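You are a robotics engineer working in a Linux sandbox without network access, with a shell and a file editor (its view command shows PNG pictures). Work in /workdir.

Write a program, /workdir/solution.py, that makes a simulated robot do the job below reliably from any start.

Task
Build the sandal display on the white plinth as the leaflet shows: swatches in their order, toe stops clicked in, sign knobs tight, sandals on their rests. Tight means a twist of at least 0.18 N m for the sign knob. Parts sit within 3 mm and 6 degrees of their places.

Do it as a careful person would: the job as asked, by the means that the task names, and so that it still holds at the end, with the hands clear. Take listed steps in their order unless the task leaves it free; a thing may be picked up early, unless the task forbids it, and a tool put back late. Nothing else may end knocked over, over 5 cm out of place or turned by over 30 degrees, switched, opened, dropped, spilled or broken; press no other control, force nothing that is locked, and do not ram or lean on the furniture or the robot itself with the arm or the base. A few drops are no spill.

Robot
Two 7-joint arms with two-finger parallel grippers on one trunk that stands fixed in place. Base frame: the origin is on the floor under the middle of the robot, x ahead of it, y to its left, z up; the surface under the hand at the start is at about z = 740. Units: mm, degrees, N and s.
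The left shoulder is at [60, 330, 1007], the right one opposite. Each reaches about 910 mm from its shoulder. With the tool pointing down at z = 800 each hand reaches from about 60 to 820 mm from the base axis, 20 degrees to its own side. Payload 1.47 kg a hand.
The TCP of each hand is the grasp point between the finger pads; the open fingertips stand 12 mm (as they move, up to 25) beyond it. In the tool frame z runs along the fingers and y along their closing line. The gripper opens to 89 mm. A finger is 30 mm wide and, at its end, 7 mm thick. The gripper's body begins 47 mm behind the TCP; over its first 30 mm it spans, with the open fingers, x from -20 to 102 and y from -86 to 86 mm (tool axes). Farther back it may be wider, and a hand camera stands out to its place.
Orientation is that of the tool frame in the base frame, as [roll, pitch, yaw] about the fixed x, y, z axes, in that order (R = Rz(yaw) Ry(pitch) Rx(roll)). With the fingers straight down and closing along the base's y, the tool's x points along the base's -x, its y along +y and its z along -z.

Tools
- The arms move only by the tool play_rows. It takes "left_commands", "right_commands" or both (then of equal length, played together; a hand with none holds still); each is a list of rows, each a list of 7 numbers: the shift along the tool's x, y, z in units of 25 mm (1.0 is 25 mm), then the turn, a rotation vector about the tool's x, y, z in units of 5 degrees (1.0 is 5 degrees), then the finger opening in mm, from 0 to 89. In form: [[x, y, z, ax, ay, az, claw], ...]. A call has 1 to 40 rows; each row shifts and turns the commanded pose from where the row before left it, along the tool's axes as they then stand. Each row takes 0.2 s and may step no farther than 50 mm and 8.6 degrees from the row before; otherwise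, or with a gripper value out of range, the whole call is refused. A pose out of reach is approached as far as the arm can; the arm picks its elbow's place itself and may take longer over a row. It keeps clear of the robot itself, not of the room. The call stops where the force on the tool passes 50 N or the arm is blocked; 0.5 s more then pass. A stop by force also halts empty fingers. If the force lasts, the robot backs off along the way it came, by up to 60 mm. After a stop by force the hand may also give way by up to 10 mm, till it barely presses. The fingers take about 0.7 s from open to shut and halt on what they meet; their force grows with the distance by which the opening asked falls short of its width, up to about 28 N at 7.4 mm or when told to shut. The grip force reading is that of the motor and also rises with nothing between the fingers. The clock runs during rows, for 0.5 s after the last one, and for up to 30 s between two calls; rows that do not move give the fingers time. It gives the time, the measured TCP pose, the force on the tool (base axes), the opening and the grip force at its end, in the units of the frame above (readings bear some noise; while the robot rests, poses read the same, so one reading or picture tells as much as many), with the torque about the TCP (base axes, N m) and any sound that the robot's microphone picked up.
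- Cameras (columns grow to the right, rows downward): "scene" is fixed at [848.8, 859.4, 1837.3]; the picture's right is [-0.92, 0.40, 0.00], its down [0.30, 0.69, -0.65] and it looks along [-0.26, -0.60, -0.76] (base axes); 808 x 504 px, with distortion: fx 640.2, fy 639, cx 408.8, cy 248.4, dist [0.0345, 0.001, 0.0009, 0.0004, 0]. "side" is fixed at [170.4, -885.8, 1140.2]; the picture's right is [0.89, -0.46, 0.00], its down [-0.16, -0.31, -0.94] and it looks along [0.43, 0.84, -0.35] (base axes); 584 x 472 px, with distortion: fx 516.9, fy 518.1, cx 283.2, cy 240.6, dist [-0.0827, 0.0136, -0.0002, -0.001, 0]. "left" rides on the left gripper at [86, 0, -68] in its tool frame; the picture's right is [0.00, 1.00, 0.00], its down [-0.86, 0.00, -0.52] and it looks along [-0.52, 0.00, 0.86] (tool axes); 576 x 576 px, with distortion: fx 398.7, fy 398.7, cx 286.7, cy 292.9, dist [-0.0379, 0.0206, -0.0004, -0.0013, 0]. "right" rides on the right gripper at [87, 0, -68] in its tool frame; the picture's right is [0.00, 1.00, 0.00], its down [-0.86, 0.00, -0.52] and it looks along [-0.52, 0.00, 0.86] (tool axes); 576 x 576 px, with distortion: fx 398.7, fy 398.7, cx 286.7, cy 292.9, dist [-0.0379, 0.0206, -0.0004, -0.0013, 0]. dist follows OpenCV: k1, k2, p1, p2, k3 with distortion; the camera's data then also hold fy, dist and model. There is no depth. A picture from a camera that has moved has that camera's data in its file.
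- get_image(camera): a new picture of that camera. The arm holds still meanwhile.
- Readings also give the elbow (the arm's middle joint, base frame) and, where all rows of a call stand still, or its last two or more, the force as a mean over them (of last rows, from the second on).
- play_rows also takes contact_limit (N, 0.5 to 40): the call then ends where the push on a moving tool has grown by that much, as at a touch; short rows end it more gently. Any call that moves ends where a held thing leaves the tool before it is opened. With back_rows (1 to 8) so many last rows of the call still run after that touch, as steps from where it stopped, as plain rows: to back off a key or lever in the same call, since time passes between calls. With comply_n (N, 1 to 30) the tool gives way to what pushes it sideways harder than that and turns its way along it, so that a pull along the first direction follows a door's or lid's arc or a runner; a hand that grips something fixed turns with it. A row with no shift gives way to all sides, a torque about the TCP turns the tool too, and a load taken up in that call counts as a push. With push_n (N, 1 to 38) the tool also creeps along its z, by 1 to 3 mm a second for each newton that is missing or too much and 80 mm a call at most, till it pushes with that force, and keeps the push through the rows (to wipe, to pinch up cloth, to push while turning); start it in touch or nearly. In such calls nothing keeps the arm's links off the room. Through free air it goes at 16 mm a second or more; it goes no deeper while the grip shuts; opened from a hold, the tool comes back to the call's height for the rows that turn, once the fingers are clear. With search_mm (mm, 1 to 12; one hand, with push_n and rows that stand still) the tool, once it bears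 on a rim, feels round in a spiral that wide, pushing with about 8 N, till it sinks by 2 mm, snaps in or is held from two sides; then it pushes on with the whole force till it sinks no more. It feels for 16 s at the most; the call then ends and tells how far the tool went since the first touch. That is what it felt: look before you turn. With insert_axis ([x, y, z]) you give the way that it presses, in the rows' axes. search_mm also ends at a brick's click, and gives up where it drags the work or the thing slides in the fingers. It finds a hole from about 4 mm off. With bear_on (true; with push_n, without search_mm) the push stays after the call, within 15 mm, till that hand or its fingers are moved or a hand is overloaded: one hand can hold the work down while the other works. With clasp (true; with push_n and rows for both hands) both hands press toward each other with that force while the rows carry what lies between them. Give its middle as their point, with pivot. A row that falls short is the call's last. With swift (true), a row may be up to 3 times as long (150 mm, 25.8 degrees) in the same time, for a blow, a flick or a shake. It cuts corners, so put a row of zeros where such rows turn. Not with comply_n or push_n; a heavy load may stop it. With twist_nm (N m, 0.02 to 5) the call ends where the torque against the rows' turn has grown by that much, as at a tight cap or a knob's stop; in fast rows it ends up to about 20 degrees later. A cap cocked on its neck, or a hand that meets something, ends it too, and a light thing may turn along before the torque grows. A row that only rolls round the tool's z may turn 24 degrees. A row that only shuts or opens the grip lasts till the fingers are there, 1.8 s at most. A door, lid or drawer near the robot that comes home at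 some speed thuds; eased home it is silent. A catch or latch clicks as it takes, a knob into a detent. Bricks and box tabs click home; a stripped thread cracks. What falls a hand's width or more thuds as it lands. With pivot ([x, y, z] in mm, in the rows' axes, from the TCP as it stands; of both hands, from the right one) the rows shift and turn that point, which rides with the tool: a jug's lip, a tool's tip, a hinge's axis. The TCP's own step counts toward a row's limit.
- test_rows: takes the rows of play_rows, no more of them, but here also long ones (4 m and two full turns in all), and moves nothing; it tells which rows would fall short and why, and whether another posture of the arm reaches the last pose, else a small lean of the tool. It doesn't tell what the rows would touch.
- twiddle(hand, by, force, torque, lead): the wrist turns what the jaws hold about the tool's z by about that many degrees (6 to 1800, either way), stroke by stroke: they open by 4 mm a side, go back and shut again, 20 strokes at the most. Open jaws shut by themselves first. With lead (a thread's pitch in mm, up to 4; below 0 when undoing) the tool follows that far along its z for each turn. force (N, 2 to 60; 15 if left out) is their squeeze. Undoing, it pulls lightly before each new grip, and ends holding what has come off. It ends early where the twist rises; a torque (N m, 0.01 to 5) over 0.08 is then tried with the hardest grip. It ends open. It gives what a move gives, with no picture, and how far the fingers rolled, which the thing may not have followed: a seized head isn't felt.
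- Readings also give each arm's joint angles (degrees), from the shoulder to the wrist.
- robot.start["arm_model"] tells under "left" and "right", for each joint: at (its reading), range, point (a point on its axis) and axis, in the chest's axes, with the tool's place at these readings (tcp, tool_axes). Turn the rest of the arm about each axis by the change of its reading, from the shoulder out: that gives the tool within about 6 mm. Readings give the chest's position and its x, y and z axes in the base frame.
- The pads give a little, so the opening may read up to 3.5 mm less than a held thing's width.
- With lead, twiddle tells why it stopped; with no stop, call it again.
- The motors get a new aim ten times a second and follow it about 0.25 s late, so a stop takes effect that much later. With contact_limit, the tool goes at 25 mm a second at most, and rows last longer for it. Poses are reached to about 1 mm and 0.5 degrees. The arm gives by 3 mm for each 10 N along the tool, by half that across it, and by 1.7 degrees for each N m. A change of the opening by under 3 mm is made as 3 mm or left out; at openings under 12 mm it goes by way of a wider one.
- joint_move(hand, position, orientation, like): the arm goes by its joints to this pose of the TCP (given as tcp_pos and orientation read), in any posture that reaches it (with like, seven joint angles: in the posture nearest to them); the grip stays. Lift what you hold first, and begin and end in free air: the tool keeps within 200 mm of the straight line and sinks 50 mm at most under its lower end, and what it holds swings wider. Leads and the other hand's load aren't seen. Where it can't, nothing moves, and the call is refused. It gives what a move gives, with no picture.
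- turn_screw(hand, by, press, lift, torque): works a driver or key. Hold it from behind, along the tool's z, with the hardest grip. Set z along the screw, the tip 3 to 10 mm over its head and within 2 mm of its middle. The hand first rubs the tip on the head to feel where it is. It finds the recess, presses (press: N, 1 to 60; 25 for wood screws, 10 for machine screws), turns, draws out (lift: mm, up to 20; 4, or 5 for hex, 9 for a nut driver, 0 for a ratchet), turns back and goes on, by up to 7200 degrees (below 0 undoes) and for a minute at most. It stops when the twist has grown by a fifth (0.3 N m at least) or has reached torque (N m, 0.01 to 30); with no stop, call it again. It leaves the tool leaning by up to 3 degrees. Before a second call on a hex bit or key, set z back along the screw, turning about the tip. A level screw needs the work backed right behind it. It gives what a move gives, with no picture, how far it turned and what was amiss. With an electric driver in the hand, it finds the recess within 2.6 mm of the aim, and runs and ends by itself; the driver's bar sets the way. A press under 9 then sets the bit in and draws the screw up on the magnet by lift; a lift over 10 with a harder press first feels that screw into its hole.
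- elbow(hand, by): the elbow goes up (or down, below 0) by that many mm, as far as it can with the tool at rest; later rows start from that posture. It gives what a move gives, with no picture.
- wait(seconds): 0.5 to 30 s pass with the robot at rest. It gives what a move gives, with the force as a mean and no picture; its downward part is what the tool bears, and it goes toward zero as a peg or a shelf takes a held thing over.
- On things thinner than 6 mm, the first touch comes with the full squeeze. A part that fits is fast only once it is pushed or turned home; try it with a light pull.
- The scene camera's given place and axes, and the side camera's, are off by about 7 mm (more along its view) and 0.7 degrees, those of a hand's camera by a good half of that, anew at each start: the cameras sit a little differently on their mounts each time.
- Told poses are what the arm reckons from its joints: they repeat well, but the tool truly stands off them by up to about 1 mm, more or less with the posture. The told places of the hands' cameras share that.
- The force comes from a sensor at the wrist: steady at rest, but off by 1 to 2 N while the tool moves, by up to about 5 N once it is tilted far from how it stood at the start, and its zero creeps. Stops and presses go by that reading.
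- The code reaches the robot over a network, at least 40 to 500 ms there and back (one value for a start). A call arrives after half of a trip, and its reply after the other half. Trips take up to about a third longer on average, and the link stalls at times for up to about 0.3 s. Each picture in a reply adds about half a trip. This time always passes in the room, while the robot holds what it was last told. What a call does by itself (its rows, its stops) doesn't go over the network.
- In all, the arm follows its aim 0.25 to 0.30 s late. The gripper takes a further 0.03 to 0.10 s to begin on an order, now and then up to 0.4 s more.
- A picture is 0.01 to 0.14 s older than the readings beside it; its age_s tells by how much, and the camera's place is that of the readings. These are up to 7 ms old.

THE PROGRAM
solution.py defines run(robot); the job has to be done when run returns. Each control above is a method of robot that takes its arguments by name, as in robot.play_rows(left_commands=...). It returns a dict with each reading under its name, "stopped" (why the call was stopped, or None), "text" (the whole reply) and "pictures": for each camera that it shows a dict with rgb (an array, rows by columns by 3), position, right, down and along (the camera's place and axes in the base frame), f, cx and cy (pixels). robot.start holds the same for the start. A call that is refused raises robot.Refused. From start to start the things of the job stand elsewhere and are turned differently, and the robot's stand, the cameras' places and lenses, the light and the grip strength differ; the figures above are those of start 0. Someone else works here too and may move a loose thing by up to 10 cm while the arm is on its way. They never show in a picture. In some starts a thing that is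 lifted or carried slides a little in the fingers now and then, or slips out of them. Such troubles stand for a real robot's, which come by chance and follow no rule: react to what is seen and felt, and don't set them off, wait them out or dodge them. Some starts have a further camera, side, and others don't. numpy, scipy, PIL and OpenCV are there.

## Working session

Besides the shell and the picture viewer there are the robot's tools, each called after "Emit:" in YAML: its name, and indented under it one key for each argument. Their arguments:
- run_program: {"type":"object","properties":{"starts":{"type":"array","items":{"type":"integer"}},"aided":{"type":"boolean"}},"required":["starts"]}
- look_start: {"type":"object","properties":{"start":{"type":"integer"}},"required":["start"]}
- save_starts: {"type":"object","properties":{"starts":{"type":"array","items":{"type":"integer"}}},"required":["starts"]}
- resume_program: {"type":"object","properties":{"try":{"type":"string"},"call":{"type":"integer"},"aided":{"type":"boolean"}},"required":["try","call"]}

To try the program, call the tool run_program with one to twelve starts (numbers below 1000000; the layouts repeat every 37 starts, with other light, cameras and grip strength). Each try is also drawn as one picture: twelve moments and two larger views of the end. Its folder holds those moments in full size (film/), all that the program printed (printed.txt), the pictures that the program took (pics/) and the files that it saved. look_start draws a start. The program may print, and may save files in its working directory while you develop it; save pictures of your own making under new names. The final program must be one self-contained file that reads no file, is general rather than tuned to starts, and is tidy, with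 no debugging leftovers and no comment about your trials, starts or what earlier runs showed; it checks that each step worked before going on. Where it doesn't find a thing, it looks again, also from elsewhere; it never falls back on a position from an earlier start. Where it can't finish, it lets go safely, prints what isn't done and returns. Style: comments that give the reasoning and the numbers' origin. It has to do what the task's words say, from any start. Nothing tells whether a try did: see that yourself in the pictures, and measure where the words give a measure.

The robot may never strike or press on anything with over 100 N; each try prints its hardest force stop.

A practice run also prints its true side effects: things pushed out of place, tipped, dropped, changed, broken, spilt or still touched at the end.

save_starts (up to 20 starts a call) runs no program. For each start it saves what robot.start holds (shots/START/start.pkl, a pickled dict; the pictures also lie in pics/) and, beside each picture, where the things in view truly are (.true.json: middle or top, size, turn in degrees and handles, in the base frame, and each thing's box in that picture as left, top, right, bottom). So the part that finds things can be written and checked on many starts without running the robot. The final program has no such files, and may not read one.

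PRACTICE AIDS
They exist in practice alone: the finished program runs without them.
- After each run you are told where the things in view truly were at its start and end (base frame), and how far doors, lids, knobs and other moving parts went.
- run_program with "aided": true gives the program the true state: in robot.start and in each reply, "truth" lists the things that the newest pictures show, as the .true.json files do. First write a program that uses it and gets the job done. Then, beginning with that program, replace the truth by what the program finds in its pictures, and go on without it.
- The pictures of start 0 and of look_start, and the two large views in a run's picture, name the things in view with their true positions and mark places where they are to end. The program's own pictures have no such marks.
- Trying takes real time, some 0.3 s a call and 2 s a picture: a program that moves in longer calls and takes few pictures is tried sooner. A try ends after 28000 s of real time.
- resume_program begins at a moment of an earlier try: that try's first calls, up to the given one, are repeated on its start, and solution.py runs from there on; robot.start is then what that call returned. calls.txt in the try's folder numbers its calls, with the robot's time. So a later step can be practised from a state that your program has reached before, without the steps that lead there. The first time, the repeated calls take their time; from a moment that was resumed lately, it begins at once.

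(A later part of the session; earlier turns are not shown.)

View /workdir/runs/044_start347/film.png

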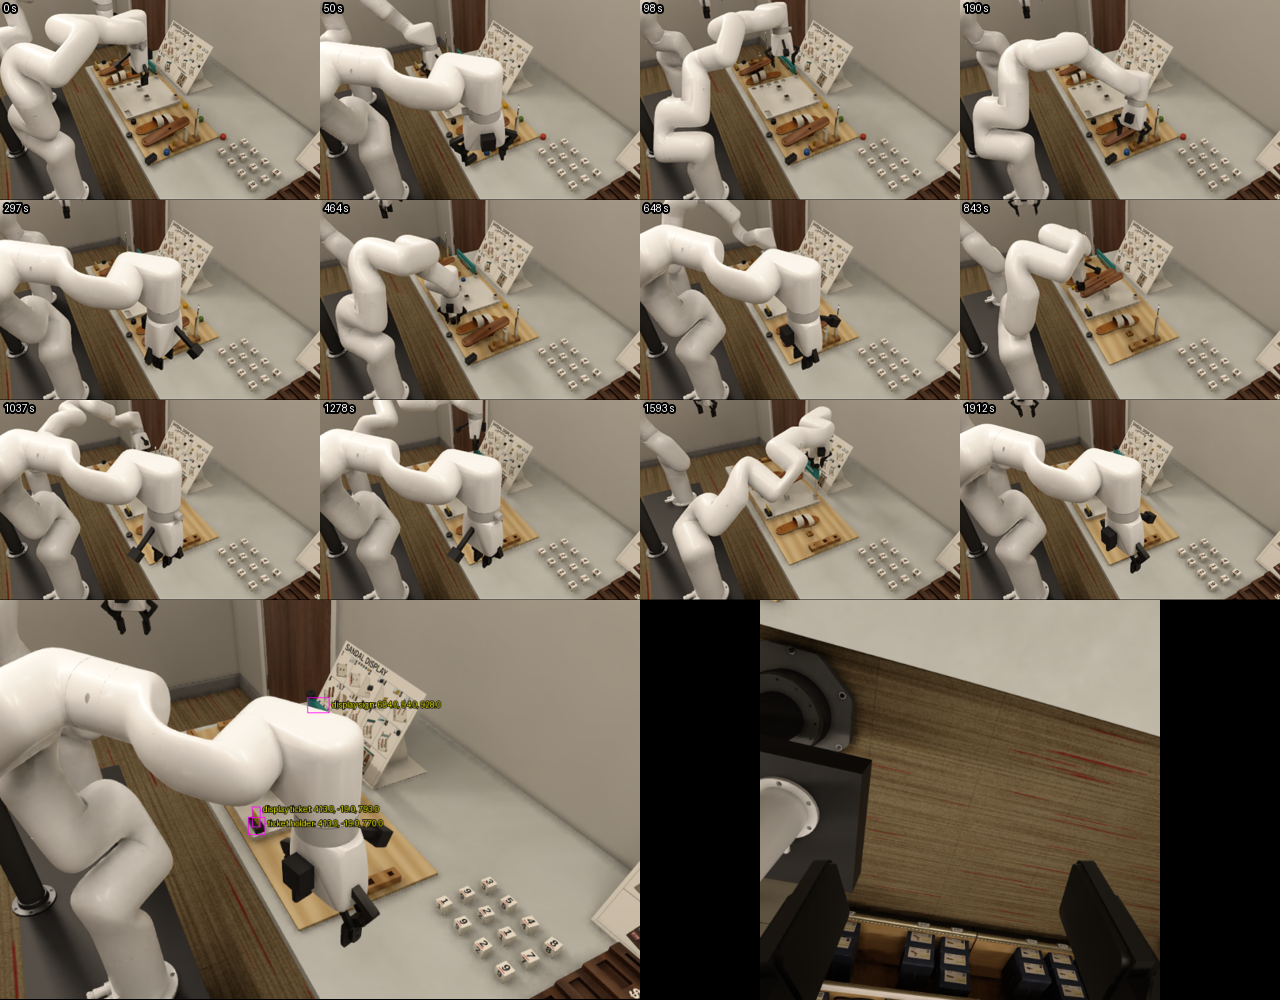

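```bash
cd /workdir; cat src/j_builder.py
```

```text
# ----------------------------------------------------------------------------------------------
# Building: the leaflet's steps, with the two-handed press of a toe stop and the turning of a knob.
# ----------------------------------------------------------------------------------------------

SIDES = {1: 'left', -1: 'right'}
POST_HEIGHT = {1: 55.0, -1: 85.0}      # the leaflet has the short post on the left
SLOT_DEPTH = 11.0
IN_SLOT = pose(Z * (26 - SLOT_DEPTH))
SIGN_Z, ROD_TOP = 134.5, 205.0         # on the poles' shoulders
KNOB_Z, THREAD = 190.5, 6.0            # a knob's foot when tight, and how far it is screwed down (pitch 1 mm)
SAG = pose((-0.6, 0, 1.3), spin(Y * -5))       # a rest hangs toe down by the play of its tenon
SANDAL_X = 3.5
STOP_PROUD = 0.6                       # a toe stop's shoulder over the rest before it clicks
TIGHT = 0.24                           # N m: the 0.18 asked for, and the torque reading's scatter twice over


class Builder(Porter):
    def __init__(self, robot):
        super().__init__(robot)
        self.swatches = {colour: swatch(colour) for colour in PRINTED}
        self.holder, self.ticket, self.sign = holder(), ticket(), sign()
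        self.posts = {1: post('short post', POST_HEIGHT[1]), -1: post('long post', POST_HEIGHT[-1])}
        self.rests, self.stops, self.poles, self.knobs = (
            {side: make(f'{word} {name}') for side, word in SIDES.items()}
            for make, name in ((rest, 'shoe rest'), (stop, 'toe stop'), (pole, 'sign pole'), (knob, 'sign knob')))
        self.sandals = {side: sandal(f'{word} sandal', side) for side, word in SIDES.items()}
        groups = (self.swatches, self.posts, self.rests, self.stops, self.poles, self.knobs, self.sandals)
        self.parts = [self.holder, self.ticket, self.sign] + [part for group in groups for part in group.values()]
        self.order = []

    def steps(self):
        """The leaflet's steps in their order, as words and what does them."""
        steps = [('finding the plinth and the parts, and reading the leaflet', self.take_stock)]
        steps += [(f'swatch {k + 1} of 5', functools.partial(self.set_swatch, k)) for k in range(len(WELLS))]
        steps += [('ticket holder', self.set_holder), ('ticket', self.set_ticket)]
        for words, work in (('post', self.set_post), ('shoe rest', self.set_rest), ('toe stop', self.set_stop),
                            ('sign pole', self.set_pole), ('sign', None), ('sign knob', self.set_knob),
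                            ('sandal', self.set_sandal)):
            steps += [(f'{word} {words}', functools.partial(work, side)) for side, word in SIDES.items()] if work else [
                (words, self.set_sign)]
        return steps + [('seeing that no jolt has tipped the ticket', functools.partial(self.set_ticket, last=True))]

    def take_stock(self):
        views = self.find_kit()
        # These come standing in their racks; each is looked at before it is gripped.
        racked = [(self.ticket, pose((-144.5, 406, -13), spin(Y * 4)))]
        for side in SIDES:
            racked += [(self.posts[side], pose((20, side * RACK_Y, -14))),
                       (self.poles[side], pose((75, side * RACK_Y, -14))),
                       (self.stops[side], pose((-35, side * RACK_Y, 6))),
                       (self.rests[side], pose((-9.9, side * PEG_Y, -3), spin(Y * -3.5)))]
        for part, T in racked:
            part.pose, part.sure = self.kit @ T, True
        for group in ([*self.sandals.values(), self.sign],
                      [part for part in self.swatches.values() if part.colour != 'black'],
                      [self.holder, self.swatches['black'], *self.knobs.values()]):
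            self.spot(group, views)
        leftward = [0 if part.pose is None else part.pose[1, 3] - self.kit[1, 3] for part in self.knobs.values()]
        if leftward[0] < leftward[1]:
            self.knobs[1].pose, self.knobs[-1].pose = self.knobs[-1].pose, self.knobs[1].pose
        self.unseen = self.unseen[:0]
        self.order = self.read_leaflet()

    def on_plinth(self, part, x, y, z, depth, **options):
        return Place(pose((x, y, z)) @ part.alike(), depth, frame=self.kit, **options)

    def set_swatch(self, k):
        part = self.swatches[self.order[k]]
        self.bring(part, self.on_plinth(part, *WELLS[k], -SEAT_DEPTH, SEAT_DEPTH))

    def set_holder(self):
        self.bring(self.holder, self.on_plinth(self.holder, *RECESS, -SEAT_DEPTH, SEAT_DEPTH, fine=True))

    def set_ticket(self, last=False):
        """The ticket keeps its print toward the robot, as it has in its stand.

        The slot's play lets it lean by 7 degrees; upright, it stands by itself. Later jolts may tip it again, so it
        is seen to once more at the end, and only then must it stay."""
        base, aside = self.holder, 0.0
        # The holder sits level in its recess, though pictures tell its tilt only to about 2 degrees.
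        level = turned(base.pose, spin(swing(base.pose[:3, 2], Z)), base.middle())
        base.pose = max(level @ base.alike(), key=lambda T: T[:3, 0] @ self.kit[:3, 0])
        for attempt in range(14 if last else 7):
            self.bring(self.ticket, Place(IN_SLOT[None], SLOT_DEPTH, base, lean=9))
            lean = self.ticket_lean()
            if lean is None:
                self.ticket.sure = False
            elif abs(lean) < (2 if attempt < 4 else 4):        # upright, or at least well within the 6 allowed
                return
            else:
                # The side that it falls to again shows a steady error of the arm's, which this sums up.
                aside = np.clip(aside - 0.5 * np.sign(lean) * bool(attempt), -2, 2)
                self.steady_ticket(base.pose @ shifted(IN_SLOT, X * aside))
        if last:
            raise Trouble('the ticket does not stay upright')

    def steady_ticket(self, upright):
        """Close the pads round the ticket's top 7 mm, with 0.5 mm of play a side, till it has settled on its foot.

        After a squeeze, the opening pads would flick it over."""
        arm = self.straddle(self.ticket, upright, 9)
        if arm:
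            arm.play([[0.0] * 6 + [3.0]] * 10 + arm.still(3))
            self.withdraw(arm)

    def ticket_lean(self):
        """How many degrees the ticket leans away from the robot, by a look along its slot; None if it isn't there."""
        card, base = self.ticket, self.holder

        def edge_on(sight, tools):
            return 40 * np.abs(sight @ base.pose[:3, 0]) + 0.1 * angle(sight, -Z)

        view = self.look(self.use(self.nearer(card.middle())), *framing(card.shape, card.pose), edge_on, [card, base])
        self.confirm(base, view, base.play)
        upright, things = base.pose @ IN_SLOT, self.things([card])
        pivot = apply(upright, Z * SLOT_DEPTH / 2)
        starts = [turned(upright, spin(upright[:3, 1] * lean), pivot) for lean in (0, 3.5, -3.5, 7, -7)]
        T, share, _ = best_fit(card.shape, starts, [view], things, (0.4, 1.5, 0.2, 0.2, 1.5, 0.5), (5, 3, 2, 2))
        lean = np.degrees(apply(inverse(upright) @ T, Z * 42)[0] / (42 - SLOT_DEPTH / 2))
        log('ticket lean', lean, share, truth_error(card, T))  #DEV
        show(card, T, view, self, 'lean %.1f' % lean)  #DEV
        return lean if share > 0.2 else None   # seen edge on, few of its edges show

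    def set_post(self, side):
        self.bring(self.posts[side], self.on_plinth(self.posts[side], 0, side * POST_Y, 0, 22.5))

    def rest_place(self, side):
        return self.on_plinth(self.rests[side], 0, side * POST_Y, POST_HEIGHT[side], 18, settles=SAG)

    def set_rest(self, side):
        self.rests[side].play = (1.5, 1.5, 0.3, 1, 0.7, 5)
        self.bring(self.rests[side], self.rest_place(side))

    def set_stop(self, side):
        part, base, snaps = self.stops[side], self.rests[side], self.link.snaps
        # Of the pin's 7.8 mm, 4.5 are put in; that keeps it up, and it drops the rest of its way by itself.
        loose = Place(pose(TOE_HOLE + Z * 3.3) @ part.alike(), 4.5, base, wobbly=True, yields=True, lean=15,
                      settles=pose(Z * (STOP_PROUD - 3.3)))
        for _ in range(3):
            self.bring(part, loose)
            if self.link.snaps == snaps:
                self.click(part, base, self.rest_place(side).goals()[0])
            if self.link.snaps > snaps:
                self.square(base, self.rest_place(side))
                part.pose = base.pose @ pose(TOE_HOLE)
                return
            part.sure = False
        raise Trouble(f'the {part.name} does not click in')

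    def fingertip_poses(self, arm, point, normal, leans, obstacles):
        """Poses in which the shut fingers touch a point of a face with their lowest edge, the easiest first."""
        rolls, leans = np.reshape(np.meshgrid(np.arange(-165, 166, 15), leans), (2, -1))
        axes = tool_axes(arm.bearing(point) + rolls, leans)
        tips = oblong(15, 7, fingertip(0)) @ np.swapaxes(axes, 1, 2)
        heights = tips @ normal
        touching = heights < heights.min(1, keepdims=True) + 2
        contact = (tips * touching[..., None]).sum(1) / touching.sum(1, keepdims=True)
        tools = pose(point - contact + normal * (contact @ normal - heights.min(1))[:, None], axes)
        gaps, strain = np.stack([arm.room(shifted(tools, Z * up), hand_boxes(0), obstacles)
                                 for up in (8, APPROACH)], axis=1)
        cost = np.where(gaps.min(0) > 4, 10 * strain.max(0) + 0.1 * np.abs(leans) + np.abs(rolls) / 60, np.inf)
        return [(cost[k], tools[k]) for k in np.argsort(cost) if np.isfinite(cost[k])]

    def pressing_poses(self, stop_top, heel, normal, without):
        """Which arm presses and which holds down, and their poses: the easiest pairs that keep clear of each other."""
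        pairs, around = [], self.surroundings(without)
        for presser in self.arms:
            helper = self.other(presser)
            for cost, tool in self.fingertip_poses(presser, stop_top, Z, (0,), around)[:10]:
                taken = [grown(presser.body(shifted(tool, Z * up), hand_boxes(0)), 20) for up in (0, 30)]
                obstacles = np.vstack([around] + taken)
                for more, other in self.fingertip_poses(helper, heel, normal, (0, 15, 25, 35, -15, -25), obstacles)[:2]:
                    pairs.append((cost + more, presser, tool, helper, other))
        return [pair[1:] for pair in sorted(pairs, key=lambda pair: pair[0])]

    def click(self, part, base, level):
        """Press a toe stop home. The toe hangs free, so the other hand holds the heel down meanwhile."""
        level = pose(level[:3, 3], spin(Z * yaw_of(base.pose)))
        top, heel = apply(level, [TOE_HOLE + Z * (STOP_HEIGHT + STOP_PROUD), (90, 0, rest_top(90))])
        normal = level[:3, :3] @ spin(Y * -REST_SLOPE) @ Z
        for presser, tool, helper, other in self.pressing_poses(top, heel, normal, [part, base])[:8]:
            with contextlib.suppress(Trouble):
                self.use(presser)
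                self.go(presser, shifted(tool, Z * 30), 0.0)
                self.go(helper, shifted(other, Z * 30), 0.0)
                break
            log('  click poses', 'failed')  #DEV
        else:
            raise Trouble(f'the hands find no room to press the {part.name} in')
        hands, homes = (presser, helper), [shifted(tool, Z * 1.5), other]
        helper.straight_to(other, mm=2.5)
        helper.settle(other)
        presser.straight_to(homes[0], mm=6, contact_limit=TOUCH)
        presser.settle(pose((*tool[:2, 3], presser.tool()[2, 3]), tool[:3, :3]))
        zeros, aimed, snaps = [arm.read('contact_force')[2] for arm in hands], np.zeros((2, 3)), self.link.snaps

        def both(shifts, count):
            rows = {f'{arm.name}_commands': arm.shift_rows(by / count, np.inf) * count + arm.still(2)
                    for arm, by in zip(hands, shifts)}
            return self.link.call('play_rows', **rows)['stopped']

        # Each arm gives by about 0.6 mm for each newton, and sideways too. The steps make up for
        # that, so that the rest stays level. The robot would break off at 50 N.
        for _ in range(24):
            forces = [arm.read('contact_force')[2] - zero for arm, zero in zip(hands, zeros)]
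            if self.link.snaps > snaps or forces[0] > 39:
                log('  press', np.round(forces, 1), [(arm.tool() - home)[:3, 3] for arm, home in zip(hands, homes)], self.link.snaps - snaps, presser.width())  #DEV
                break
            shifts = 0.7 * np.array([(home - arm.tool())[:3, 3] for arm, home in zip(hands, homes)])
            shifts[0, 2] = -2.5
            shifts[1, 2] = np.clip(shifts[1, 2] - 2.0 * (forces[0] > 1.5), -4, 1) * (forces[1] < 42)
            aimed += shifts
            if both(shifts, 2):
                aimed[:] = 0
                break
        both(-aimed + [Z * 4, Z * 0.01], 8)
        presser.straight_to(shifted(tool, Z * 30))
        helper.shift(Z * 14, mm=2)
        helper.straight_to(shifted(other, Z * 30))
        self.park(helper)

    def square(self, part, place):
        """Turn a rest straight on its post, if need be, by shutting the fingers on it."""
        for _ in range(3):
            points = apply(part.pose, [(-130, 0, 5), (0, 0, 26), (90, 0, 42)])
            arm = self.use(self.nearer(part.middle()))
            if not self.confirm(part, self.look(arm, points, 290, from_new_side([], 0), [part]), part.play):
                raise Trouble(f'the {part.name} is no longer on its post')
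            askew = wrap(yaw_of(part.pose) - yaw_of(self.kit))
            log('askew', askew, truth_error(part))  #DEV
            arm = abs(askew) > 1.2 and self.straddle(part, place.goals()[0] @ place.settles)
            if not arm:
                break
            for opening in (0, arm.opening):
                arm.grip(opening)
            self.withdraw(arm)
        if not place.has(part):
            raise Trouble(f'the {part.name} stays askew')

    def set_pole(self, side):
        self.check_plinth()
        self.bring(self.poles[side], self.on_plinth(self.poles[side], POLE_X, side * POLE_Y, 0, 27, wobbly=True))

    def set_sign(self):
        self.sign.play = (1.5, 1.5, 0.2, 0.2, 1, 0.7)
        self.bring(self.sign, self.on_plinth(self.sign, POLE_X, 0, SIGN_Z, ROD_TOP - SIGN_Z, wobbly=True))

    def set_knob(self, side):
        part, (x, y, _) = self.knobs[side], self.sight_pole(side)
        depth = ROD_TOP - KNOB_Z - THREAD
        self.bring(part, self.on_plinth(part, x, y, KNOB_Z + THREAD, depth, wobbly=True, fine=True))
        self.tighten(part)

    def sight_pole(self, side):
        """Where a pole's rod is, in the kit's frame. A picture from the front tells its y, one from the side its x."""
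        part, views = self.poles[side], []
        T = self.kit @ pose((POLE_X, side * POLE_Y, 0))
        points = apply(T, [Z * ROD_TOP, Z * (SIGN_Z - 40)])
        arm = self.use(self.nearer(points[0]))
        for slant in (X, -side * Y):
            views.append(self.look(arm, points, 230, lambda sight, tools: 0.4 * angle(sight, 0.7 * slant - Z),
                                   [part, self.sign], leans=(-35, -20, 0, 20, 40, 55)))
        seen, share, _ = fit(part.shape, T, views, self.things([part]), (2, 2, 0.2, 0.15, 0.15, 3), (8, 5, 3, 2, 2))
        log('rod', share, apply(inverse(T) @ seen, Z * ROD_TOP), [view.camera[:3, 2] for view in views], truth_error(part, seen))  #DEV
        for view in views: show(part, seen, view, self, 'rod %.2f' % share)  #DEV
        if share > 0.25:
            part.pose = seen
        return apply(inverse(self.kit) @ part.pose, Z * ROD_TOP)

    def stroke_for(self, part):
        """An arm over a knob, and the stroke that it has: the tool's pose at its start, and its angle.

        Where the knob is too far for an upright hand, the hand leans and circles round it."""
        foot, obstacles = part.pose[:3, 3], self.surroundings([part, self.sign])
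        rolls = np.arange(160, -161, -8)
        arms = sorted(self.arms, key=lambda arm: abs(arm.shoulder[1] - foot[1]))
        for lean, arm in itertools.product((0, 10, 20, 30, 38), arms):
            axes = tool_axes(arm.bearing(foot) + rolls, lean)
            tools = pose(foot + Z * (4.5 + 15 * np.sin(np.radians(lean))) - fingertip(27) * axes[..., 2], axes)
            posture = Posture(arm.shoulder, tools)
            free = arm.room(shifted(tools, Z * -THREAD), hand_boxes(27, 37), obstacles)[0] > 1.8
            free &= (posture.stretch < 632) & (np.abs(posture.roll) < 165)
            runs = [list(run) for good, run in itertools.groupby(range(len(rolls)), free.__getitem__) if good]
            run = max(runs, key=len, default=[])
            while len(run) > 11:
                way = self.way_to(self.use(arm), backed(tools[run[0]], APPROACH), 37.0)
                if way and arm.reaches(way + [Stance.near(tools[k], way[-1].heading + rolls[k] - rolls[run[0]])
                                              for k in run[::3] + run[-1:]]):
                    arm.follow(way, 37.0)
                    log('stroke', arm.name, lean, rolls[run[0]], rolls[run[-1]])  #DEV
                    return arm, tools[run[0]], float(rolls[run[0]] - rolls[run[-1]])
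                run = run[2:-2]
        raise Trouble(f'no hand can turn the {part.name}')

    def tighten(self, part):
        """Screw a knob down, stroke by stroke, and then ease it on till the wrist feels it tight."""
        arm, start, stroke = self.stroke_for(part)
        before = part.pose
        if not self.confirm(part, self.snap(arm), (2, 2, 0.3, 0.2, 0.2, 1)):
            raise Trouble(f'the {part.name} is no longer on its rod')
        centre, start = part.pose[:3, 3], shifted(start, (part.pose - before)[:3, 3] * (1, 1, 0))

        def turn(degrees, per_row, still=1, **options):
            here, count = arm.tool(), max(1, int(np.ceil(abs(degrees) / per_row)))
            poses = np.array([turned(here, spin(Z * degrees * k / count), centre) for k in range(1, count + 1)])
            return arm.play(rows_through(here, poses, arm.opening) + arm.still(still), **options)

        def twist():
            return (arm.read('ft_torque') + np.cross(arm.tool()[:3, 3] - centre, arm.read('contact_force')) / 1000)[2]

        def gone():
            return heading - arm.stance().heading

        arm.straight_to(start, mm=6, contact_limit=6)
        heading, total, felt, drifts = arm.stance().heading, 0.0, [], []

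        def tight():
            """Two readings show it, or the pads have been slipping for a while at a lesser twist that will do."""
            return len(felt) > 1 and (np.mean(felt[-2:]) > TIGHT or np.sum(np.array(felt) > TIGHT - 0.04) > 14)

        while not tight() and total < 360 * (THREAD + 3):
            arm.settle(shifted(start, Z * -min(total / 360, THREAD)), 0.6)
            arm.play(arm.still(3))
            zero = twist()
            arm.grip(0)
            if not -4 < arm.width() - 27 < 2:
                break
            seated = bool(felt) or bool(turn(-stroke, ROW_DEGREES, twist_nm=0.1)['stopped'])
            log('  stroke', round(total), round(gone()), round(twist() - zero, 3), arm.read('contact_force'), (arm.tool() - start)[:3, 3], seated)  #DEV
            if not seated:                     # the reading drifts as a leaning hand circles
                drifts.append((twist() - zero) / stroke)
            while seated and not tight() and gone() < stroke - 4:
                turn(-4, 4, still=3)
                felt.append(twist() - zero - np.median(drifts or [0]) * gone())
            log('  ease', round(gone()), np.round(np.array(felt) * 100).astype(int).tolist()) if seated else 0  #DEV
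            if np.sum(felt[-3:]) < 3 * 0.06 and np.max(felt, initial=0) < 0.15:
                felt = []                      # something else had stopped the stroke
            total += gone()
            arm.grip(37)
            if not tight():
                turn(gone(), 24, swift=True)
        arm.grip(37)
        self.withdraw(arm)
        part.pose = shifted(part.pose, Z * -THREAD)
        if not tight():
            raise Trouble(f'the {part.name} does not get tight')
        print(f'The {part.name} is tight, at {np.mean(felt[-2:]):.2f} N m after {total / 360:.1f} turns.')

    def set_sandal(self, side):
        """The leaflet's plan has the middle of the sandal over the post."""
        on_slope = pose((SANDAL_X, 0, rest_top(SANDAL_X)), spin(Y * -REST_SLOPE))
        self.bring(self.sandals[side], Place(on_slope[None], base=self.rests[side]))

    def clear_hands(self):
        for work in [self.recover] + [functools.partial(self.park, arm) for arm in self.arms]:
            try:
                work()
            except Trouble as trouble:
                print(f'While taking the hands away: {trouble}.')
```

```bash
cd /workdir; cat src/i_porter.py | head -330
```

```text
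# ----------------------------------------------------------------------------------------------
# Carrying: choosing a grip that suits both ends of the way, picking up, and setting in.
# ----------------------------------------------------------------------------------------------

APPROACH = 45.0        # back along the fingers; from there the hand camera has the part in mid-picture
HOVER = 14.0           # between a carried part and the mouth of its seat
TOUCH = 3.5            # N; the force reading wavers by up to 2 N while the tool moves


class Place:
    """Where a part is to go: equally good poses in a frame, or on another part, its base.

    It goes in along its z by depth. Where it is wobbly, rubbing round on the rim would shift the seat
    or swivel the part in the fingers; where it yields, not even a touch is felt. A fine fit is only
    tried from upright. settles is how the part sinks when it is let go, and lean how many degrees it
    may then be off (the task allows 6)."""

    onward, in_air = 0.0, False

    def __init__(self, poses, depth=0.0, base=None, frame=np.eye(4), wobbly=False, yields=False, fine=False,
                 settles=np.eye(4), lean=5.5):
        self.poses, self.depth, self.base, self.frame = poses, depth, base, frame
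        self.wobbly, self.yields, self.fine, self.settles, self.lean = wobbly, yields, fine, settles, lean

    def goals(self):
        return (self.base.pose if self.base else self.frame) @ self.poses

    def has(self, part):
        """The task allows 3 mm. In a seat, all that counts is that the part is down in it."""
        goal = self.goals()[0] @ self.settles
        off, turn = part.miss(goal)
        if self.depth and part.turns == 4:     # a thin bar's turn shows poorly, and its square socket sets it
            turn = angle(part.pose[:3, 2], goal[:3, 2])
        proud = (part.middle() - apply(goal, part.shape.middle))[2]
        log('miss', part.name, round(off, 1), round(proud, 1), round(turn, 1), truth_error(part))  #DEV
        return off < (4.5 if self.depth else 2.8) and proud < np.clip(0.55 * self.depth, 2.5, 4) and turn < self.lean


class Stopover(Place):
    """Poses at which a part can be gripped anew: lying somewhere, or in mid-air by the other hand.

    onward is what the rest of the way then costs, for each arm that brings it, pose and grip."""

    def __init__(self, poses, onward=0.0, in_air=False):
        super().__init__(poses)
        self.onward, self.in_air = onward, in_air


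def stand_off(arm, tools, hand, obstacles):
    """For each tool pose, the shift to where it is approached from, and whether that is free.

    That is back along the fingers, or straight up where the arm cannot reach so far back."""
    back = -APPROACH * tools[:, :3, 2]
    back[np.isinf(Posture(arm.shoulder, shifted(tools, back)).strain())] = APPROACH * Z
    gaps, strain = arm.room(shifted(tools, back), hand, obstacles)
    return back, (gaps > 2.5) & np.isfinite(strain)


class Prices:
    """For each pose of a part and each of some grips: the tool's pose, heading and stand-off, how far
    the fingers can open there, and a cost in seconds. slacks are openings beyond the part, with costs."""

    def __init__(self, arm, holds, tools, slacks, obstacles):
        self.tools = tools
        widths, size = np.array([grip.width for grip in holds]), self.tools.shape[:2]
        posture = Posture(arm.shoulder, self.tools.reshape(-1, 4, 4))
        self.heading = arm.bearing(self.tools[..., :3, 3]) + posture.roll.reshape(size)
        self.cost, self.opening, self.back = np.full(size, np.inf), np.zeros(size), np.zeros(size + (3,))
        strain = posture.strain().reshape(size)
        for width, (slack, extra) in itertools.product(set(widths), slacks):
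            todo = np.isfinite(strain) & (self.tools[..., 2, 2] < 0.1) & (widths == width) & np.isinf(self.cost)
            gaps = np.zeros(size)
            gaps[todo] = arm.room(self.tools[todo], hand_boxes(width, width + slack), obstacles)[0]
            todo &= gaps > 1.8
            self.back[todo], free = stand_off(arm, self.tools[todo], hand_boxes(width + slack), obstacles)
            self.cost[todo] = np.where(free, (extra + 8 * strain + 2 * ramp(gaps, 6, 1.8))[todo], np.inf)
            self.opening[todo] = width + slack

    def like(self, i, k):
        """Which entries have the tool turned within 25 degrees of that entry's."""
        return np.einsum('...ij,ij', self.tools[..., :3, :3], self.tools[i, k, :3, :3]) > 1 + 2 * np.cos(np.radians(25))


class Errand:
    """One planned pick and place."""

    def __init__(self, arm, part, grip, opening, way, back, place, choice):
        self.arm, self.part, self.grip, self.opening, self.way, self.back = arm, part, grip, opening, way, back
        self.place, self.choice = place, choice


def way_in(goal, depth):
    """The direction out of a seat; on a flat top that is simply up."""
    return goal[:3, 2] if depth else Z


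def cheapest(costs, count):
    order = np.argsort(costs)[:count]
    return order[np.isfinite(costs[order])]


class Porter(Bench):
    def taking(self, part, poses, holds):
        """Each arm's prices for gripping the part at some poses."""
        tools = poses[:, None] @ np.array([grip.tool for grip in holds])
        holding = [grown(arm.own_boxes(), 10) for arm in self.arms if arm.part]
        obstacles, slacks = np.vstack([self.surroundings([part])] + holding), ((16, 0), (8, 4), (5, 10))
        return [Prices(arm, holds, tools, () if arm.part else slacks, obstacles) for arm in self.arms]

    def giving(self, part, place, holds):
        """Each arm's prices for setting the part in, and for each goal the shift to where it hovers first."""
        tools = place.goals()[:, None] @ np.array([grip.tool for grip in holds])
        above = np.array([way_in(goal, place.depth) for goal in place.goals()]) * (place.depth + HOVER)
        giving = [Prices(arm, holds, tools, ((10, 0),), self.surroundings([part])) for arm in self.arms]
        for arm, prices in zip(self.arms, giving):
            hovering = Posture(arm.shoulder, shifted(tools, above[:, None]).reshape(-1, 4, 4))
            prices.cost += 4 * hovering.strain().reshape(tools.shape[:2]) + [grip.cost for grip in holds]
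        return giving, above

    def plan(self, part, place, limit=np.inf):
        """The cheapest errand that brings a part to a place, or None."""
        as_it_lies = isinstance(place, Stopover) and abs(angle(place.poses[0, :3, 2], Z) - part.tilt()) < 45
        starts, holds = part.pose @ part.alike(), part.grips + (part.rough_grips if as_it_lies else [])
        taking, (giving, above) = self.taking(part, starts, holds), self.giving(part, place, holds)
        # The hand turns by 40 degrees a second, and a change of arms takes a few seconds.
        total = np.array([(a.cost + np.abs(a.heading - arm.stance().heading) / 80 + 4 * self.parked(arm))[:, None]
                          + b.cost + np.abs(a.heading[:, None] - b.heading) / 40
                          for arm, a, b in zip(self.arms, taking, giving)]) + place.onward
        for attempt in range(16):
            side, i, j, k = np.unravel_index(total.argmin(), total.shape)
            if not total[side, i, j, k] < limit:
                return None
            arm, grip, opening = self.use(self.arms[side]), holds[k], taking[side].opening[i, k]
            if attempt == 8:
                self.unwind(arm)
            pick, put, back = taking[side].tools[i, k], giving[side].tools[j, k], taking[side].back[i, k]
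            tries = 200 if attempt > 2 else 0
            way = self.way_to(arm, shifted(pick, back), opening, tries)
            log('plan', part.name, arm.name, round(total[side, i, j, k], 1), 'grip', grip.width, grip.tool[:3, 3], round(angle(grip.tool[:3, 2], -Z)), 'open', opening, 'headings', round(taking[side].heading[i, k]), round(giving[side].heading[j, k]), 'way', bool(way))  #DEV
            if not way:
                total[side] += 6 * taking[side].like(i, k)[:, None]
                total[side, i, :, k] = np.inf
            elif self.can_carry(arm, part, grip, way, pick, put, above[j], tries):
                part.pose = starts[i]
                return Errand(arm, part, grip, opening, way, back, place, j)
            else:
                total[side] += 6 * giving[side].like(j, k)
                total[side, i, j, k] = np.inf
        return None

    def can_carry(self, arm, part, grip, way, pick, put, above, tries):
        obstacles = self.surroundings([part]) if self.other(arm).part else self.obstacles(arm, [part])
        hand = np.vstack([hand_boxes(grip.width), moved(part.shape.boxes, inverse(grip.tool))])
        lift = self.lift_needed(arm, pick, hand, obstacles)
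        passed = np.array([shifted(pick, (way[-1].p - pick[:3, 3]) / 2),
                           shifted(put, above / 2), backed(put, APPROACH / 2)])
        if lift is None or arm.room(passed, hand_boxes(grip.width + 8), obstacles)[0].min() < 1.5:
            log('  no lift or passage', lift)  #DEV
            return False
        down = Stance.near(pick, way[-1].heading)
        for hover in arm.stances(shifted(put, above)):
            ends = down.at(down.p + Z * lift), hover, hand, hand, obstacles
            onward = arm.route(*ends) or arm.detour(*ends, tries)
            # While the other hand still holds the part, test_rows would find that arm in the way.
            if onward and arm.reaches(way + [down] + ([] if self.other(arm).part else onward + [hover.at(put[:3, 3])])):
                return True
        log('  no onward', bool(onward))  #DEV
        return False

    @staticmethod
    def lift_needed(arm, tool, hand, obstacles):
        """How far the hand must rise till its load is out of any hole and clear of its neighbours."""
        heights = np.arange(15, 140, 5.0)
        clear = arm.room(shifted(tool, heights[:, None] * Z), hand, obstacles)[0] >= 7
        return heights[clear.argmax()] if clear.any() else None

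    def resting_poses(self, part, lie, goal):
        """Poses of all headings at up to three free, flat spots on the way to the goal.

        A part that is laid on its side may be let go 5 mm early, which leaves room for the fingertips."""
        body = (corners(part.shape.boxes).reshape(-1, 3) - part.shape.middle) @ lie.T
        long, wide = np.abs(body[:, :2]).max(0)
        x, y = np.mgrid[-150:320:15, -450:451:15].reshape(2, -1)
        floor, turns = floor_height(x, y), spin(np.arange(0, 360, 15)[:, None] * Z)
        rim = np.vstack([oblong(long * share + 8, wide + 8, 0) for share in (0.5, 1)]) @ np.swapaxes(turns, 1, 2)
        under_rim = floor_height(x[:, None, None] + rim[..., 0], y[:, None, None] + rim[..., 1])
        flat, spots = (under_rim == floor[:, None, None]).all(2), self.kit @ pose(np.c_[x, y, floor][:, None], turns)
        # Room is wanted above for the hand, and lower down from the row of wells and from the recess.
        hollows = np.vstack([box((-140, 75), (108, 136), (0, 6)), box((-145, -119), (-140, -88), (0, 6))])
        around, room = self.surroundings([part]), np.zeros(flat.shape)
        layers = ((30, 110), around), ((4, 30), np.vstack([around[FLOORS:], moved(hollows, self.kit)]))
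        room[flat] = np.minimum(*(clearance(moved(box((-long, long), (-wide, wide), heights), spots[flat]), obstacles)
                                  for heights, obstacles in layers))
        points, ends = spots[:, 0, :3, 3], (part.middle(), goal[:3, 3])
        far = np.max([np.linalg.norm(points - self.arms[int(end[1] < 0)].shoulder, axis=1) for end in ends], axis=0)
        away = [np.linalg.norm(points - end, axis=1) for end in ends]
        cost = (np.where(away[0] > 40, np.maximum(far, 560) + 0.2 * sum(away), np.inf)[:, None]
                - np.where(room > 10, 8 * room, -np.inf))
        poses = []
        for _ in range(3):
            apart = np.linalg.norm(points - points[cost.min(1).argmin()], axis=1)[:, None]
            near = np.where(apart < 35, cost, np.inf)
            poses += [spots[i, k] for k, i in enumerate(near.argmin(0)) if np.isfinite(near[i, k])]
            cost = np.where(apart < 70, np.inf, cost)
        height = 5 * (abs(lie[2, 2]) < 0.5) - body[:, 2].min()
        return np.reshape(poses, (-1, 4, 4)) @ pose(Z * height, lie) @ pose(-part.shape.middle)

    def last_grips(self, part, place, slant=0):
        """For each arm, the best 20 of the grips with at least that slant that can set the part in, and their costs."""
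        slanted = np.array([angle(grip.tool[:3, 2], -Z) >= slant for grip in part.grips])
        costs = [np.where(slanted, prices.cost.min(0), np.inf) for prices in self.giving(part, place, part.grips)[0]]
        return [([part.grips[k] for k in cheapest(cost, 20)], cost[cheapest(cost, 20)]) for cost in costs]

    def lying_stopover(self, part, place):
        """Where a bar, which does not stand by itself, can be laid so that it can be taken at a slant."""
        poses = self.resting_poses(part, spin(Y * 90), place.goals()[0])
        poses = poses[:, None] @ pose(R=spin([UP, Z * 180]))
        onward = np.full(len(poses), np.inf)
        for side, (holds, costs) in enumerate(self.last_grips(part, place, 40)):
            if holds:
                prices = self.taking(part, shifted(poses, -5 * Z).reshape(-1, 4, 4), holds)[side]
                onward = np.minimum(onward, (prices.cost + costs).reshape(len(poses), -1).min(1))
        return Stopover(poses.reshape(-1, 4, 4), np.repeat(onward, 2)[:, None])

    def meeting(self, part, place):
        """Poses in mid-air, tried at random, in which the other hand can take the part as it needs it."""
        def strains(arm, tools):
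            strain = Posture(arm.shoulder, tools.reshape(-1, 4, 4)).strain().reshape(tools.shape[:-2])
            return np.where(tools[..., 2, 2] < 0.05, 8 * strain + 2 * tools[..., 2, 2], np.inf)

        def sweep(grip, tool):
            """What the hand takes up as it comes to a grip or leaves it."""
            return np.vstack([moved(hand_boxes(grip.width, grip.width + 16), backed(tool, mm)) for mm in (0, APPROACH)])

        points = self.dice.uniform((360, -160, self.kit[2, 3] + 170), (500, 160, self.kit[2, 3] + 300), (1500, 3))
        poses = pose(points, Rotation.random(len(points), self.dice).as_matrix()) @ pose(-part.shape.middle)
        firsts, lasts = self.taking(part, part.pose @ part.alike(), part.grips), self.last_grips(part, place)
        offers = []
        for side, giver in enumerate(self.arms):
            taker, (holds, costs) = self.other(giver), lasts[1 - side]
            takes = [(grip, turn @ grip.tool, cost) for turn in part.alike()[::max(1, part.turns // 4)]
                     for grip, cost in zip(holds, costs)]
            if not takes:
                continue
            hands = np.array([sweep(grip, tool) for grip, tool, _ in takes])
            tools = poses[:, None] @ np.array([tool for _, tool, _ in takes])
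            onward = strains(taker, tools) + strains(taker, backed(tools, APPROACH)) + [cost for *_, cost in takes]
            for k in cheapest(firsts[side].cost.min(0) + [grip.cost for grip in part.grips], 30):
                grip = part.grips[k]
                apart = np.where(clearance(hands, sweep(grip, grip.tool)) > 16, onward, np.inf)
                for j in cheapest(apart.min(1) + strains(giver, poses @ grip.tool), 3):
                    bodies = [arm.body(tool, HAND_BOXES) for arm, tool in (
                        (giver, poses[j] @ grip.tool), (taker, backed(tools[j, apart[j].argmin()], APPROACH / 2)))]
                    if clearance(bodies[0][None], bodies[1])[0] > 24:
                        offers.append((side, poses[j], k, apart[j].min()))
        onward = np.full((2, 1, len(offers), len(part.grips)), np.inf)
        for j, (side, _, k, cost) in enumerate(offers):
            onward[side, 0, j, k] = cost
        log('meeting offers', len(offers))  #DEV
        return Stopover(np.array([offer[1] for offer in offers]), onward, in_air=True)

    def next_errand(self, part, place, regripped):
        """Straight to the place if that is easy; else by way of a stopover, where it is gripped anew. Or None."""
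        def choices():
            if not (place.fine and part.tilt() > 10):
                yield place, np.inf if regripped or not part.stands else 28
            if part.stands:
                yield Stopover(self.resting_poses(part, np.eye(3), place.goals()[0])), np.inf
                yield place, np.inf
                for tilt in (90, 180)[:1 + (part.tilt() > 135)]:
                    yield Stopover(self.resting_poses(part, spin(Y * tilt), place.goals()[0])), np.inf
            elif part.turns > 2:
                yield self.lying_stopover(part, place), np.inf
            if part.shape.size.max() > 100:
                yield self.meeting(part, place), np.inf

        for stop_at, limit in choices():
            errand = len(stop_at.poses) and self.plan(part, stop_at, limit)
            if errand:
                return errand
        return None

    def close_in(self, errand):
        """Go to a part, see that it is still there, and shut the fingers on it.

        Returns the upward force that the wrist read while the hand was still free."""
        arm, part, grip = errand.arm, errand.part, errand.grip
        arm.follow(errand.way, errand.opening)
        planned, part.sure, view = part.pose, False, self.snap(arm)
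        unloaded = arm.read('contact_force')[2]
        if not self.confirm(part, view, IN_A_HAND if self.other(arm).part else STANDING):
            # Where a part has gone, none of its edges show. A few may only mean a poor background.
            part.missed += 1
            if part.missed < 2 or fit(part.shape, planned, [view], self.things([part]), STANDING)[1] < part.proof / 2:
                raise Trouble(f'the {part.name} is not where it was')
        off, turn = part.miss(planned)
        if off > 6 or turn > 8:
            raise Trouble(f'the {part.name} has moved')
        tool = part.pose @ grip.tool
        arm.settle(shifted(tool, errand.back), 1.0)
        if not arm.straight_to(tool, mm=6, contact_limit=6)['stopped']:
            arm.settle(tool, 0.8)
        elif np.linalg.norm((arm.tool() - tool)[:3, 3]) > 2.5:
            self.withdraw(arm)
            raise Trouble(f'the fingers met something at the {part.name}')
        arm.grip(0)
        log('gripped', part.name, arm.width(), grip.width, truth_error(part))  #DEV
        # The pads centre the part and turn it square; along them it stays where it was.
        arm.part, arm.span = part, np.clip(arm.width() + 1, 12, grip.width + 3) if grip.rough else grip.width
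        arm.held = pose((inverse(arm.tool()) @ tool)[:3, 3] * (1, 0, 1)) @ inverse(grip.tool)
        if not arm.holds():
            self.let_go(arm, errand.opening)
            raise Trouble(f'the fingers did not get the {part.name}')
        return unloaded

    def pick(self, errand):
        arm, part = errand.arm, errand.part
        unloaded = self.close_in(errand)
        taken_from, part.pose, part.missed = arm.tool() @ arm.held, None, 0
        lift = self.lift_needed(arm, arm.tool(), arm.hand(), self.obstacles(arm)) or 60.0
        source = Place(taken_from[None], max(lift - 12, 0) if angle(taken_from[:3, 2], Z) < 8 else 0)
        arm.fallback, arm.seats = (source, 0), [taken_from] if source.depth else []
        if arm.shift(Z * lift, mm=12)['stopped'] or not arm.holds():
            raise Trouble(f'the {part.name} did not come along')
        log('  load', unloaded - arm.read('contact_force')[2])  #DEV
        if unloaded - arm.read('contact_force')[2] > 5:        # no part weighs half as much
            arm.straight_to(taken_from @ inverse(arm.held), mm=4)
            self.let_go(arm, errand.opening)
```

```bash
cd /workdir; cat src/i_porter.py | tail -n +331
```

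```text
            raise Trouble(f'the {part.name} is wedged and lifts what it stands in')

    def pass_on(self, errand, place):
        """Hold the part out to the other hand; returns that hand's errand."""
        giver, part = errand.arm, errand.part
        self.go(giver, errand.place.goals()[errand.choice] @ inverse(giver.held))
        self.check_hold(giver, self.snap(giver))
        part.pose = giver.tool() @ giver.held
        errand = self.plan(part, place)
        if not errand:
            raise Trouble(f'the other hand cannot take the {part.name} over')
        self.close_in(errand)
        errand.arm.fallback, errand.arm.seats = (place, errand.choice), []
        self.let_go(giver, giver.span + 10)
        with contextlib.suppress(Trouble):     # the other hand may get away even if this one has to stay
            self.park(giver)
        part.pose = None
        return errand

    def check_hold(self, arm, view):
        """See whether the held part has slid down or swivelled between the pads, and if so, refit it.

        The hand camera sees it from one side only, so only a change that shows across the line of sight
        counts. Returns whether the picture bears out how the part is thought to sit."""
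        part, before, across = arm.part, view.tool @ arm.held, view.tool[:3, 1]
        if not arm.holds():
            raise Trouble(f'the {part.name} has slipped out')
        down = unit(across * across[2] - Z)
        axes = np.c_[np.cross(across, down), across, down]
        firm_share = fit(part.shape, before, [view], (), (0.3, 0.3, 0.3, 0.3, 0.4, 0.3), (6, 4, 3, 2, 2), axes)[1]
        sliding = (0.3, 0.3, 4, 0.3, 3, 0.3)
        free, share, length = fit(part.shape, before, [view], (), sliding, (24, 16, 10, 5, 3, 2, 2), axes)
        sunk = (apply(free, part.shape.middle) - apply(before, part.shape.middle)) @ down
        log('in hand', part.name, round(firm_share, 2), round(share, 2), round(length), 'sunk', round(sunk, 1), round(across @ spin_of(free[:3, :3] @ before[:3, :3].T), 1), truth_error(part, before), truth_error(part, free))  #DEV
        show(part, free, view, self, 'hand %.2f' % share)  #DEV
        DEV['views'][-1]['held'] = (part.name, arm.held) if 'DEV' in globals() else 0  #DEV
        if length > 60 and share > max(0.5, firm_share + 0.17):
            points = part.shape.points[visible_edges(part.shape, free, view, ())[0]]
            old, new = apply(before, points), apply(free, points)
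            shown = np.sqrt((np.cross(new - old, unit(old - view.eye)) ** 2).sum(1).mean())
            if shown > max(1.5 if sunk > 0 else 3, abs(sunk) / 2.3):
                log('  SLID', shown)  #DEV
                arm.held = inverse(view.tool) @ free
                return True
        return firm_share > 0.36

    def inspect_hold(self, arm):
        """Find out how a long part sits in the hand, with a second picture from the other hand, taken side on."""
        arm.shift(Z * 25, mm=12)
        part, other, tool, views = arm.part, self.other(arm), arm.tool(), [self.snap(arm)]
        across, before = tool[:3, 1], tool @ arm.held

        def side_on(sight, tools):
            return 0.3 * np.minimum(angle(sight, across - 0.6 * Z), angle(sight, -across - 0.6 * Z))

        part.pose = before
        with contextlib.suppress(Trouble):
            views.append(self.look(other, *framing(part.shape, before), side_on, [part], leans=(-35, -20, -5, 60, 75)))
        with contextlib.suppress(Trouble):
            self.park(other)
        part.pose, pads, things = None, apply(tool, Z * 12), self.things([part])
        starts = [shifted(turned(before, spin(across * swivel + np.cross(across, Z) * cant), pads), -Z * sunk)
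                  for sunk, swivel, cant in itertools.product((0, 8, 16, 24), (0, 10, -10), (0, 6, -6))]
        T, share, _ = best_fit(part.shape, starts, views, things, (5, 5, 8, 6, 6, 3), (20, 12, 8, 5, 3, 2, 2))
        firm_share = fit(part.shape, before, views, things, (0.7, 0.7, 0.7, 0.3, 0.3, 0.3), (4, 3, 2, 2))[1]
        log('inspect', part.name, round(firm_share, 2), round(share, 2), truth_error(part, before), truth_error(part, T))  #DEV
        for view in views: show(part, T, view, self, 'inspect %.2f' % share)  #DEV
        if len(views) == 2 and share > max(part.proof, firm_share + 0.08):
            arm.held = inverse(tool) @ T

    def put(self, arm, place, choice):
        """Carry the held part to a place, set it in and let go."""
        part = arm.part
        arm.seats = arm.seats[:1] + ([place.goals()[0]] if place.depth else [])

        def aim():
            goal = place.goals()[choice]
            return goal @ inverse(arm.held), way_in(goal, place.depth)

        def hover():
            tool, axis = aim()
            return shifted(tool, axis * (place.depth + HOVER))

        self.go(arm, hover())
        for attempt in range(3):
            view = self.snap(arm)
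            doubtful = not self.check_hold(arm, view) or attempt == 1
            if place.base:
                view.others = np.vstack([view.others, moved(part.shape.boxes, view.tool @ arm.held)])
                self.confirm(place.base, view, place.base.play)
            if doubtful and place.depth and part.shape.size.max() > 60:
                self.inspect_hold(arm)
                self.go(arm, hover())
            # A part may have slid in the fingers unseen, so it counts as in once it is well down.
            # The look after letting go decides, and a closer one if there is any doubt.
            short = self.lower(arm, *aim(), place)
            if short < (min(0.55 * place.depth, 7) if place.depth else 9):
                self.let_go(arm, arm.span + 10)
                part.pose = place.goals()[choice] @ place.settles
                part.sure = short < 1.6 and part.tilt() < 30 and self.confirm(part, self.snap(arm), more=0.14)
                return
            arm.straight_to(hover(), mm=12)
        raise Trouble(f'the {part.name} does not go into its place')

    def lower(self, arm, tool, axis, place):
        """Bring the tool down along the axis to a pose, feeling for the mouth of the seat.

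        Returns how far the part stays short of its seat."""
        def short():
            return (arm.tool() - tool)[:3, 3] @ axis

        def descend(to, mm, limit=TOUCH):
            arm.shift(axis * (to - short()), mm, contact_limit=limit)
            if not arm.holds():
                raise Trouble(f'the {arm.part.name} has slipped out')

        def enters():
            descend(0 if place.yields else depth - 6, 1.5)
            log('  touch', round(short(), 1), 'of', depth, (arm.tool() - tool)[:3, 3], arm.read('contact_force'))  #DEV
            return short() < depth - 3 and not (place.yields and self.toe_height(arm, place.base) < level - 1.3)

        def allow_for_slide():
            """A touch above the mouth is on its rim: the part has slid down in the fingers by so much."""
            slid = short() - depth
            if slid > 1:
                log('  slid by touch', slid)  #DEV
                arm.held = shifted(arm.held, -slid * axis @ tool[:3, :3])
                tool[:3, 3] += slid * axis

        depth = place.depth
        if arm.straight_to(shifted(tool, axis * (depth + 4)), mm=8, contact_limit=6)['stopped']:
            allow_for_slide()
        arm.settle(shifted(tool, axis * (depth + 4)))
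        level = self.toe_height(arm, place.base) if place.yields else None
        entered = enters() or not depth
        allow_for_slide()
        if place.wobbly:
            # Taps in rings, 1.1 mm apart: somewhat less than the play of the pins in their holes.
            taps = list(np.vstack([ring(1.1 * k, 0, count=6 * k) for k in (1, 2, 3, 4)]) @ spin(swing(Z, axis)).T)
            while taps and not entered:
                arm.shift(axis * (depth + 2.5 - short()))
                arm.settle(shifted(tool, axis * (depth + 2.5) + taps.pop(0)))
                entered = enters()
            if not entered:
                return depth
        elif not entered:
            # A chamfer leads the part in if the hand gives way; the spiral might drag the loose board.
            arm.press(-axis, 8, comply_n=2)
            log('  give', round(short(), 1), (arm.tool() - tool)[:3, 3])  #DEV
            if short() > depth - 3:
                arm.press(-axis, 9, search_mm=4)
                log('  search', round(short(), 1), (arm.tool() - tool)[:3, 3])  #DEV
        if depth > 6 and 1.5 < short() < depth - 3:
            descend(-3, 4 if depth > 12 else 1.5, 5)
            if short() > min(0.55 * depth, 7):
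                arm.press(-axis, 11, search_mm=1.5)
        log('  seated', round(short(), 1), (arm.tool() - tool)[:3, 3], arm.read('contact_force'))  #DEV
        return short()

    def straddle(self, part, T, up=0.0):
        """Bring open fingers to both sides of a part, as if it were at that pose. Returns their arm, or None."""
        seen, part.pose = part.pose, T
        errand = self.plan(part, Place(T[None]))
        if not errand:
            part.pose = seen
            return None
        arm, tool = errand.arm, shifted(part.pose @ errand.grip.tool, Z * up)
        arm.follow(errand.way, errand.opening)
        arm.straight_to(tool, mm=6, contact_limit=6)
        arm.settle(tool)
        return arm

    def toe_height(self, arm, base):
        """A rest's toe gives way to 2 N, so only a picture tells that a pin has missed its hole."""
        view = self.snap(arm)
        view.others = np.vstack([view.others, moved(arm.part.shape.boxes, view.tool @ arm.held)])
        nodding = (0.2, 0.5, 1, 0.5, 3, 1)
        T, share, _ = fit(base.shape, base.pose, [view], self.things([base]), nodding, (16, 10, 5, 3, 2, 2))
        log('  toe', round(share, 2), apply(T, TOE_HOLE) - apply(base.pose, TOE_HOLE))  #DEV
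        show(base, T, view, self, 'toe %.2f' % share)  #DEV
        if share < base.proof:
            raise Trouble(f'the {base.name} is not where it was')
        return apply(T, TOE_HOLE)[2]

    def let_go(self, arm, opening):
        arm.part.pose, arm.part = arm.tool() @ arm.held, None
        arm.grip(max(opening, 14))             # under 12 mm the fingers go by way of a wider opening
        self.withdraw(arm)

    @staticmethod
    def withdraw(arm):
        tool = arm.tool()
        arm.straight_to(shifted(tool, stand_off(arm, tool[None], arm.hand(), ())[0][0]), mm=20)

    def recover(self):
        """After trouble: put back what is still held, and note where anything else was lost."""
        for arm in self.arms:
            if arm.part and arm.holds():
                with contextlib.suppress(Trouble):
                    self.use(arm)
                    arm.part.pose = None
                    arm.shift(Z * (self.lift_needed(arm, arm.tool(), arm.hand(), self.obstacles(arm)) or 30), mm=12)
                    self.put(arm, *arm.fallback)
                log('could not put back') if arm.part else 0  #DEV
            if arm.part:
                part, at = arm.part, apply(arm.tool() @ arm.held, arm.part.shape.middle)
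                if arm.holds():
                    arm.shift(Z * -300, mm=5, contact_limit=TOUCH)
                self.let_go(arm, arm.span + 16)
                part.lose(at, arm.seats)

    def lay_aside(self, part):
        """No grip gets at a part: if a rest or a sandal that still waits on the board hangs over it, lay that aside.

        Returns that one and the place that it came from."""
        for cover in self.parts:
            if (cover is not part and cover.pose is not None and cover.turns == 1 and cover.shape.size.max() > 100
                    and floor_height(*apply(inverse(self.kit), cover.middle())[:2]) < 0
                    and clearance(moved(part.shape.boxes, shifted(part.pose, Z * 15))[None], cover.boxes())[0] < 20):
                self.locate(cover)
                spots = self.resting_poses(cover, cover.lies[0], cover.pose)
                errand = len(spots) and self.plan(cover, Stopover(spots))
                if errand:
                    self.pick(errand)
                    source = errand.arm.fallback[0]
                    self.put(errand.arm, errand.place, errand.choice)
                    return cover, source
        raise Trouble(f'no grip brings the {part.name} to its place')

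    def bring(self, part, place):
        """Find a part, carry it to its place and see it there; after any trouble, look and try again."""
        regripped, failures, aside = False, 0, []
        for _ in range(12):
            try:
                if not part.sure:
                    self.locate(part)
                if place.has(part):
                    break
                errand = self.next_errand(part, place, regripped)
                if not errand:
                    aside.append(self.lay_aside(part))
                    continue
                self.pick(errand)
                if errand.place.in_air:
                    errand = self.pass_on(errand, place)
                self.put(errand.arm, errand.place, errand.choice)
                regripped = part.tilt() < 10
            except Trouble as trouble:
                print(f'Setback: {trouble}.')
                log('TROUBLE', trouble)  #DEV
                self.recover()
                failures += 3 if isinstance(trouble, Lost) else 1
                if failures > 5:
                    raise
                if failures % 2 == 0:
                    self.check_plinth()
                    part.sure = False
        else:
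            raise Trouble(f'the {part.name} does not stay in its place')
        for cover, source in aside[::-1]:
            with contextlib.suppress(Trouble):         # it can also be fetched from where it lies when its turn comes
                self.bring(cover, source)
```

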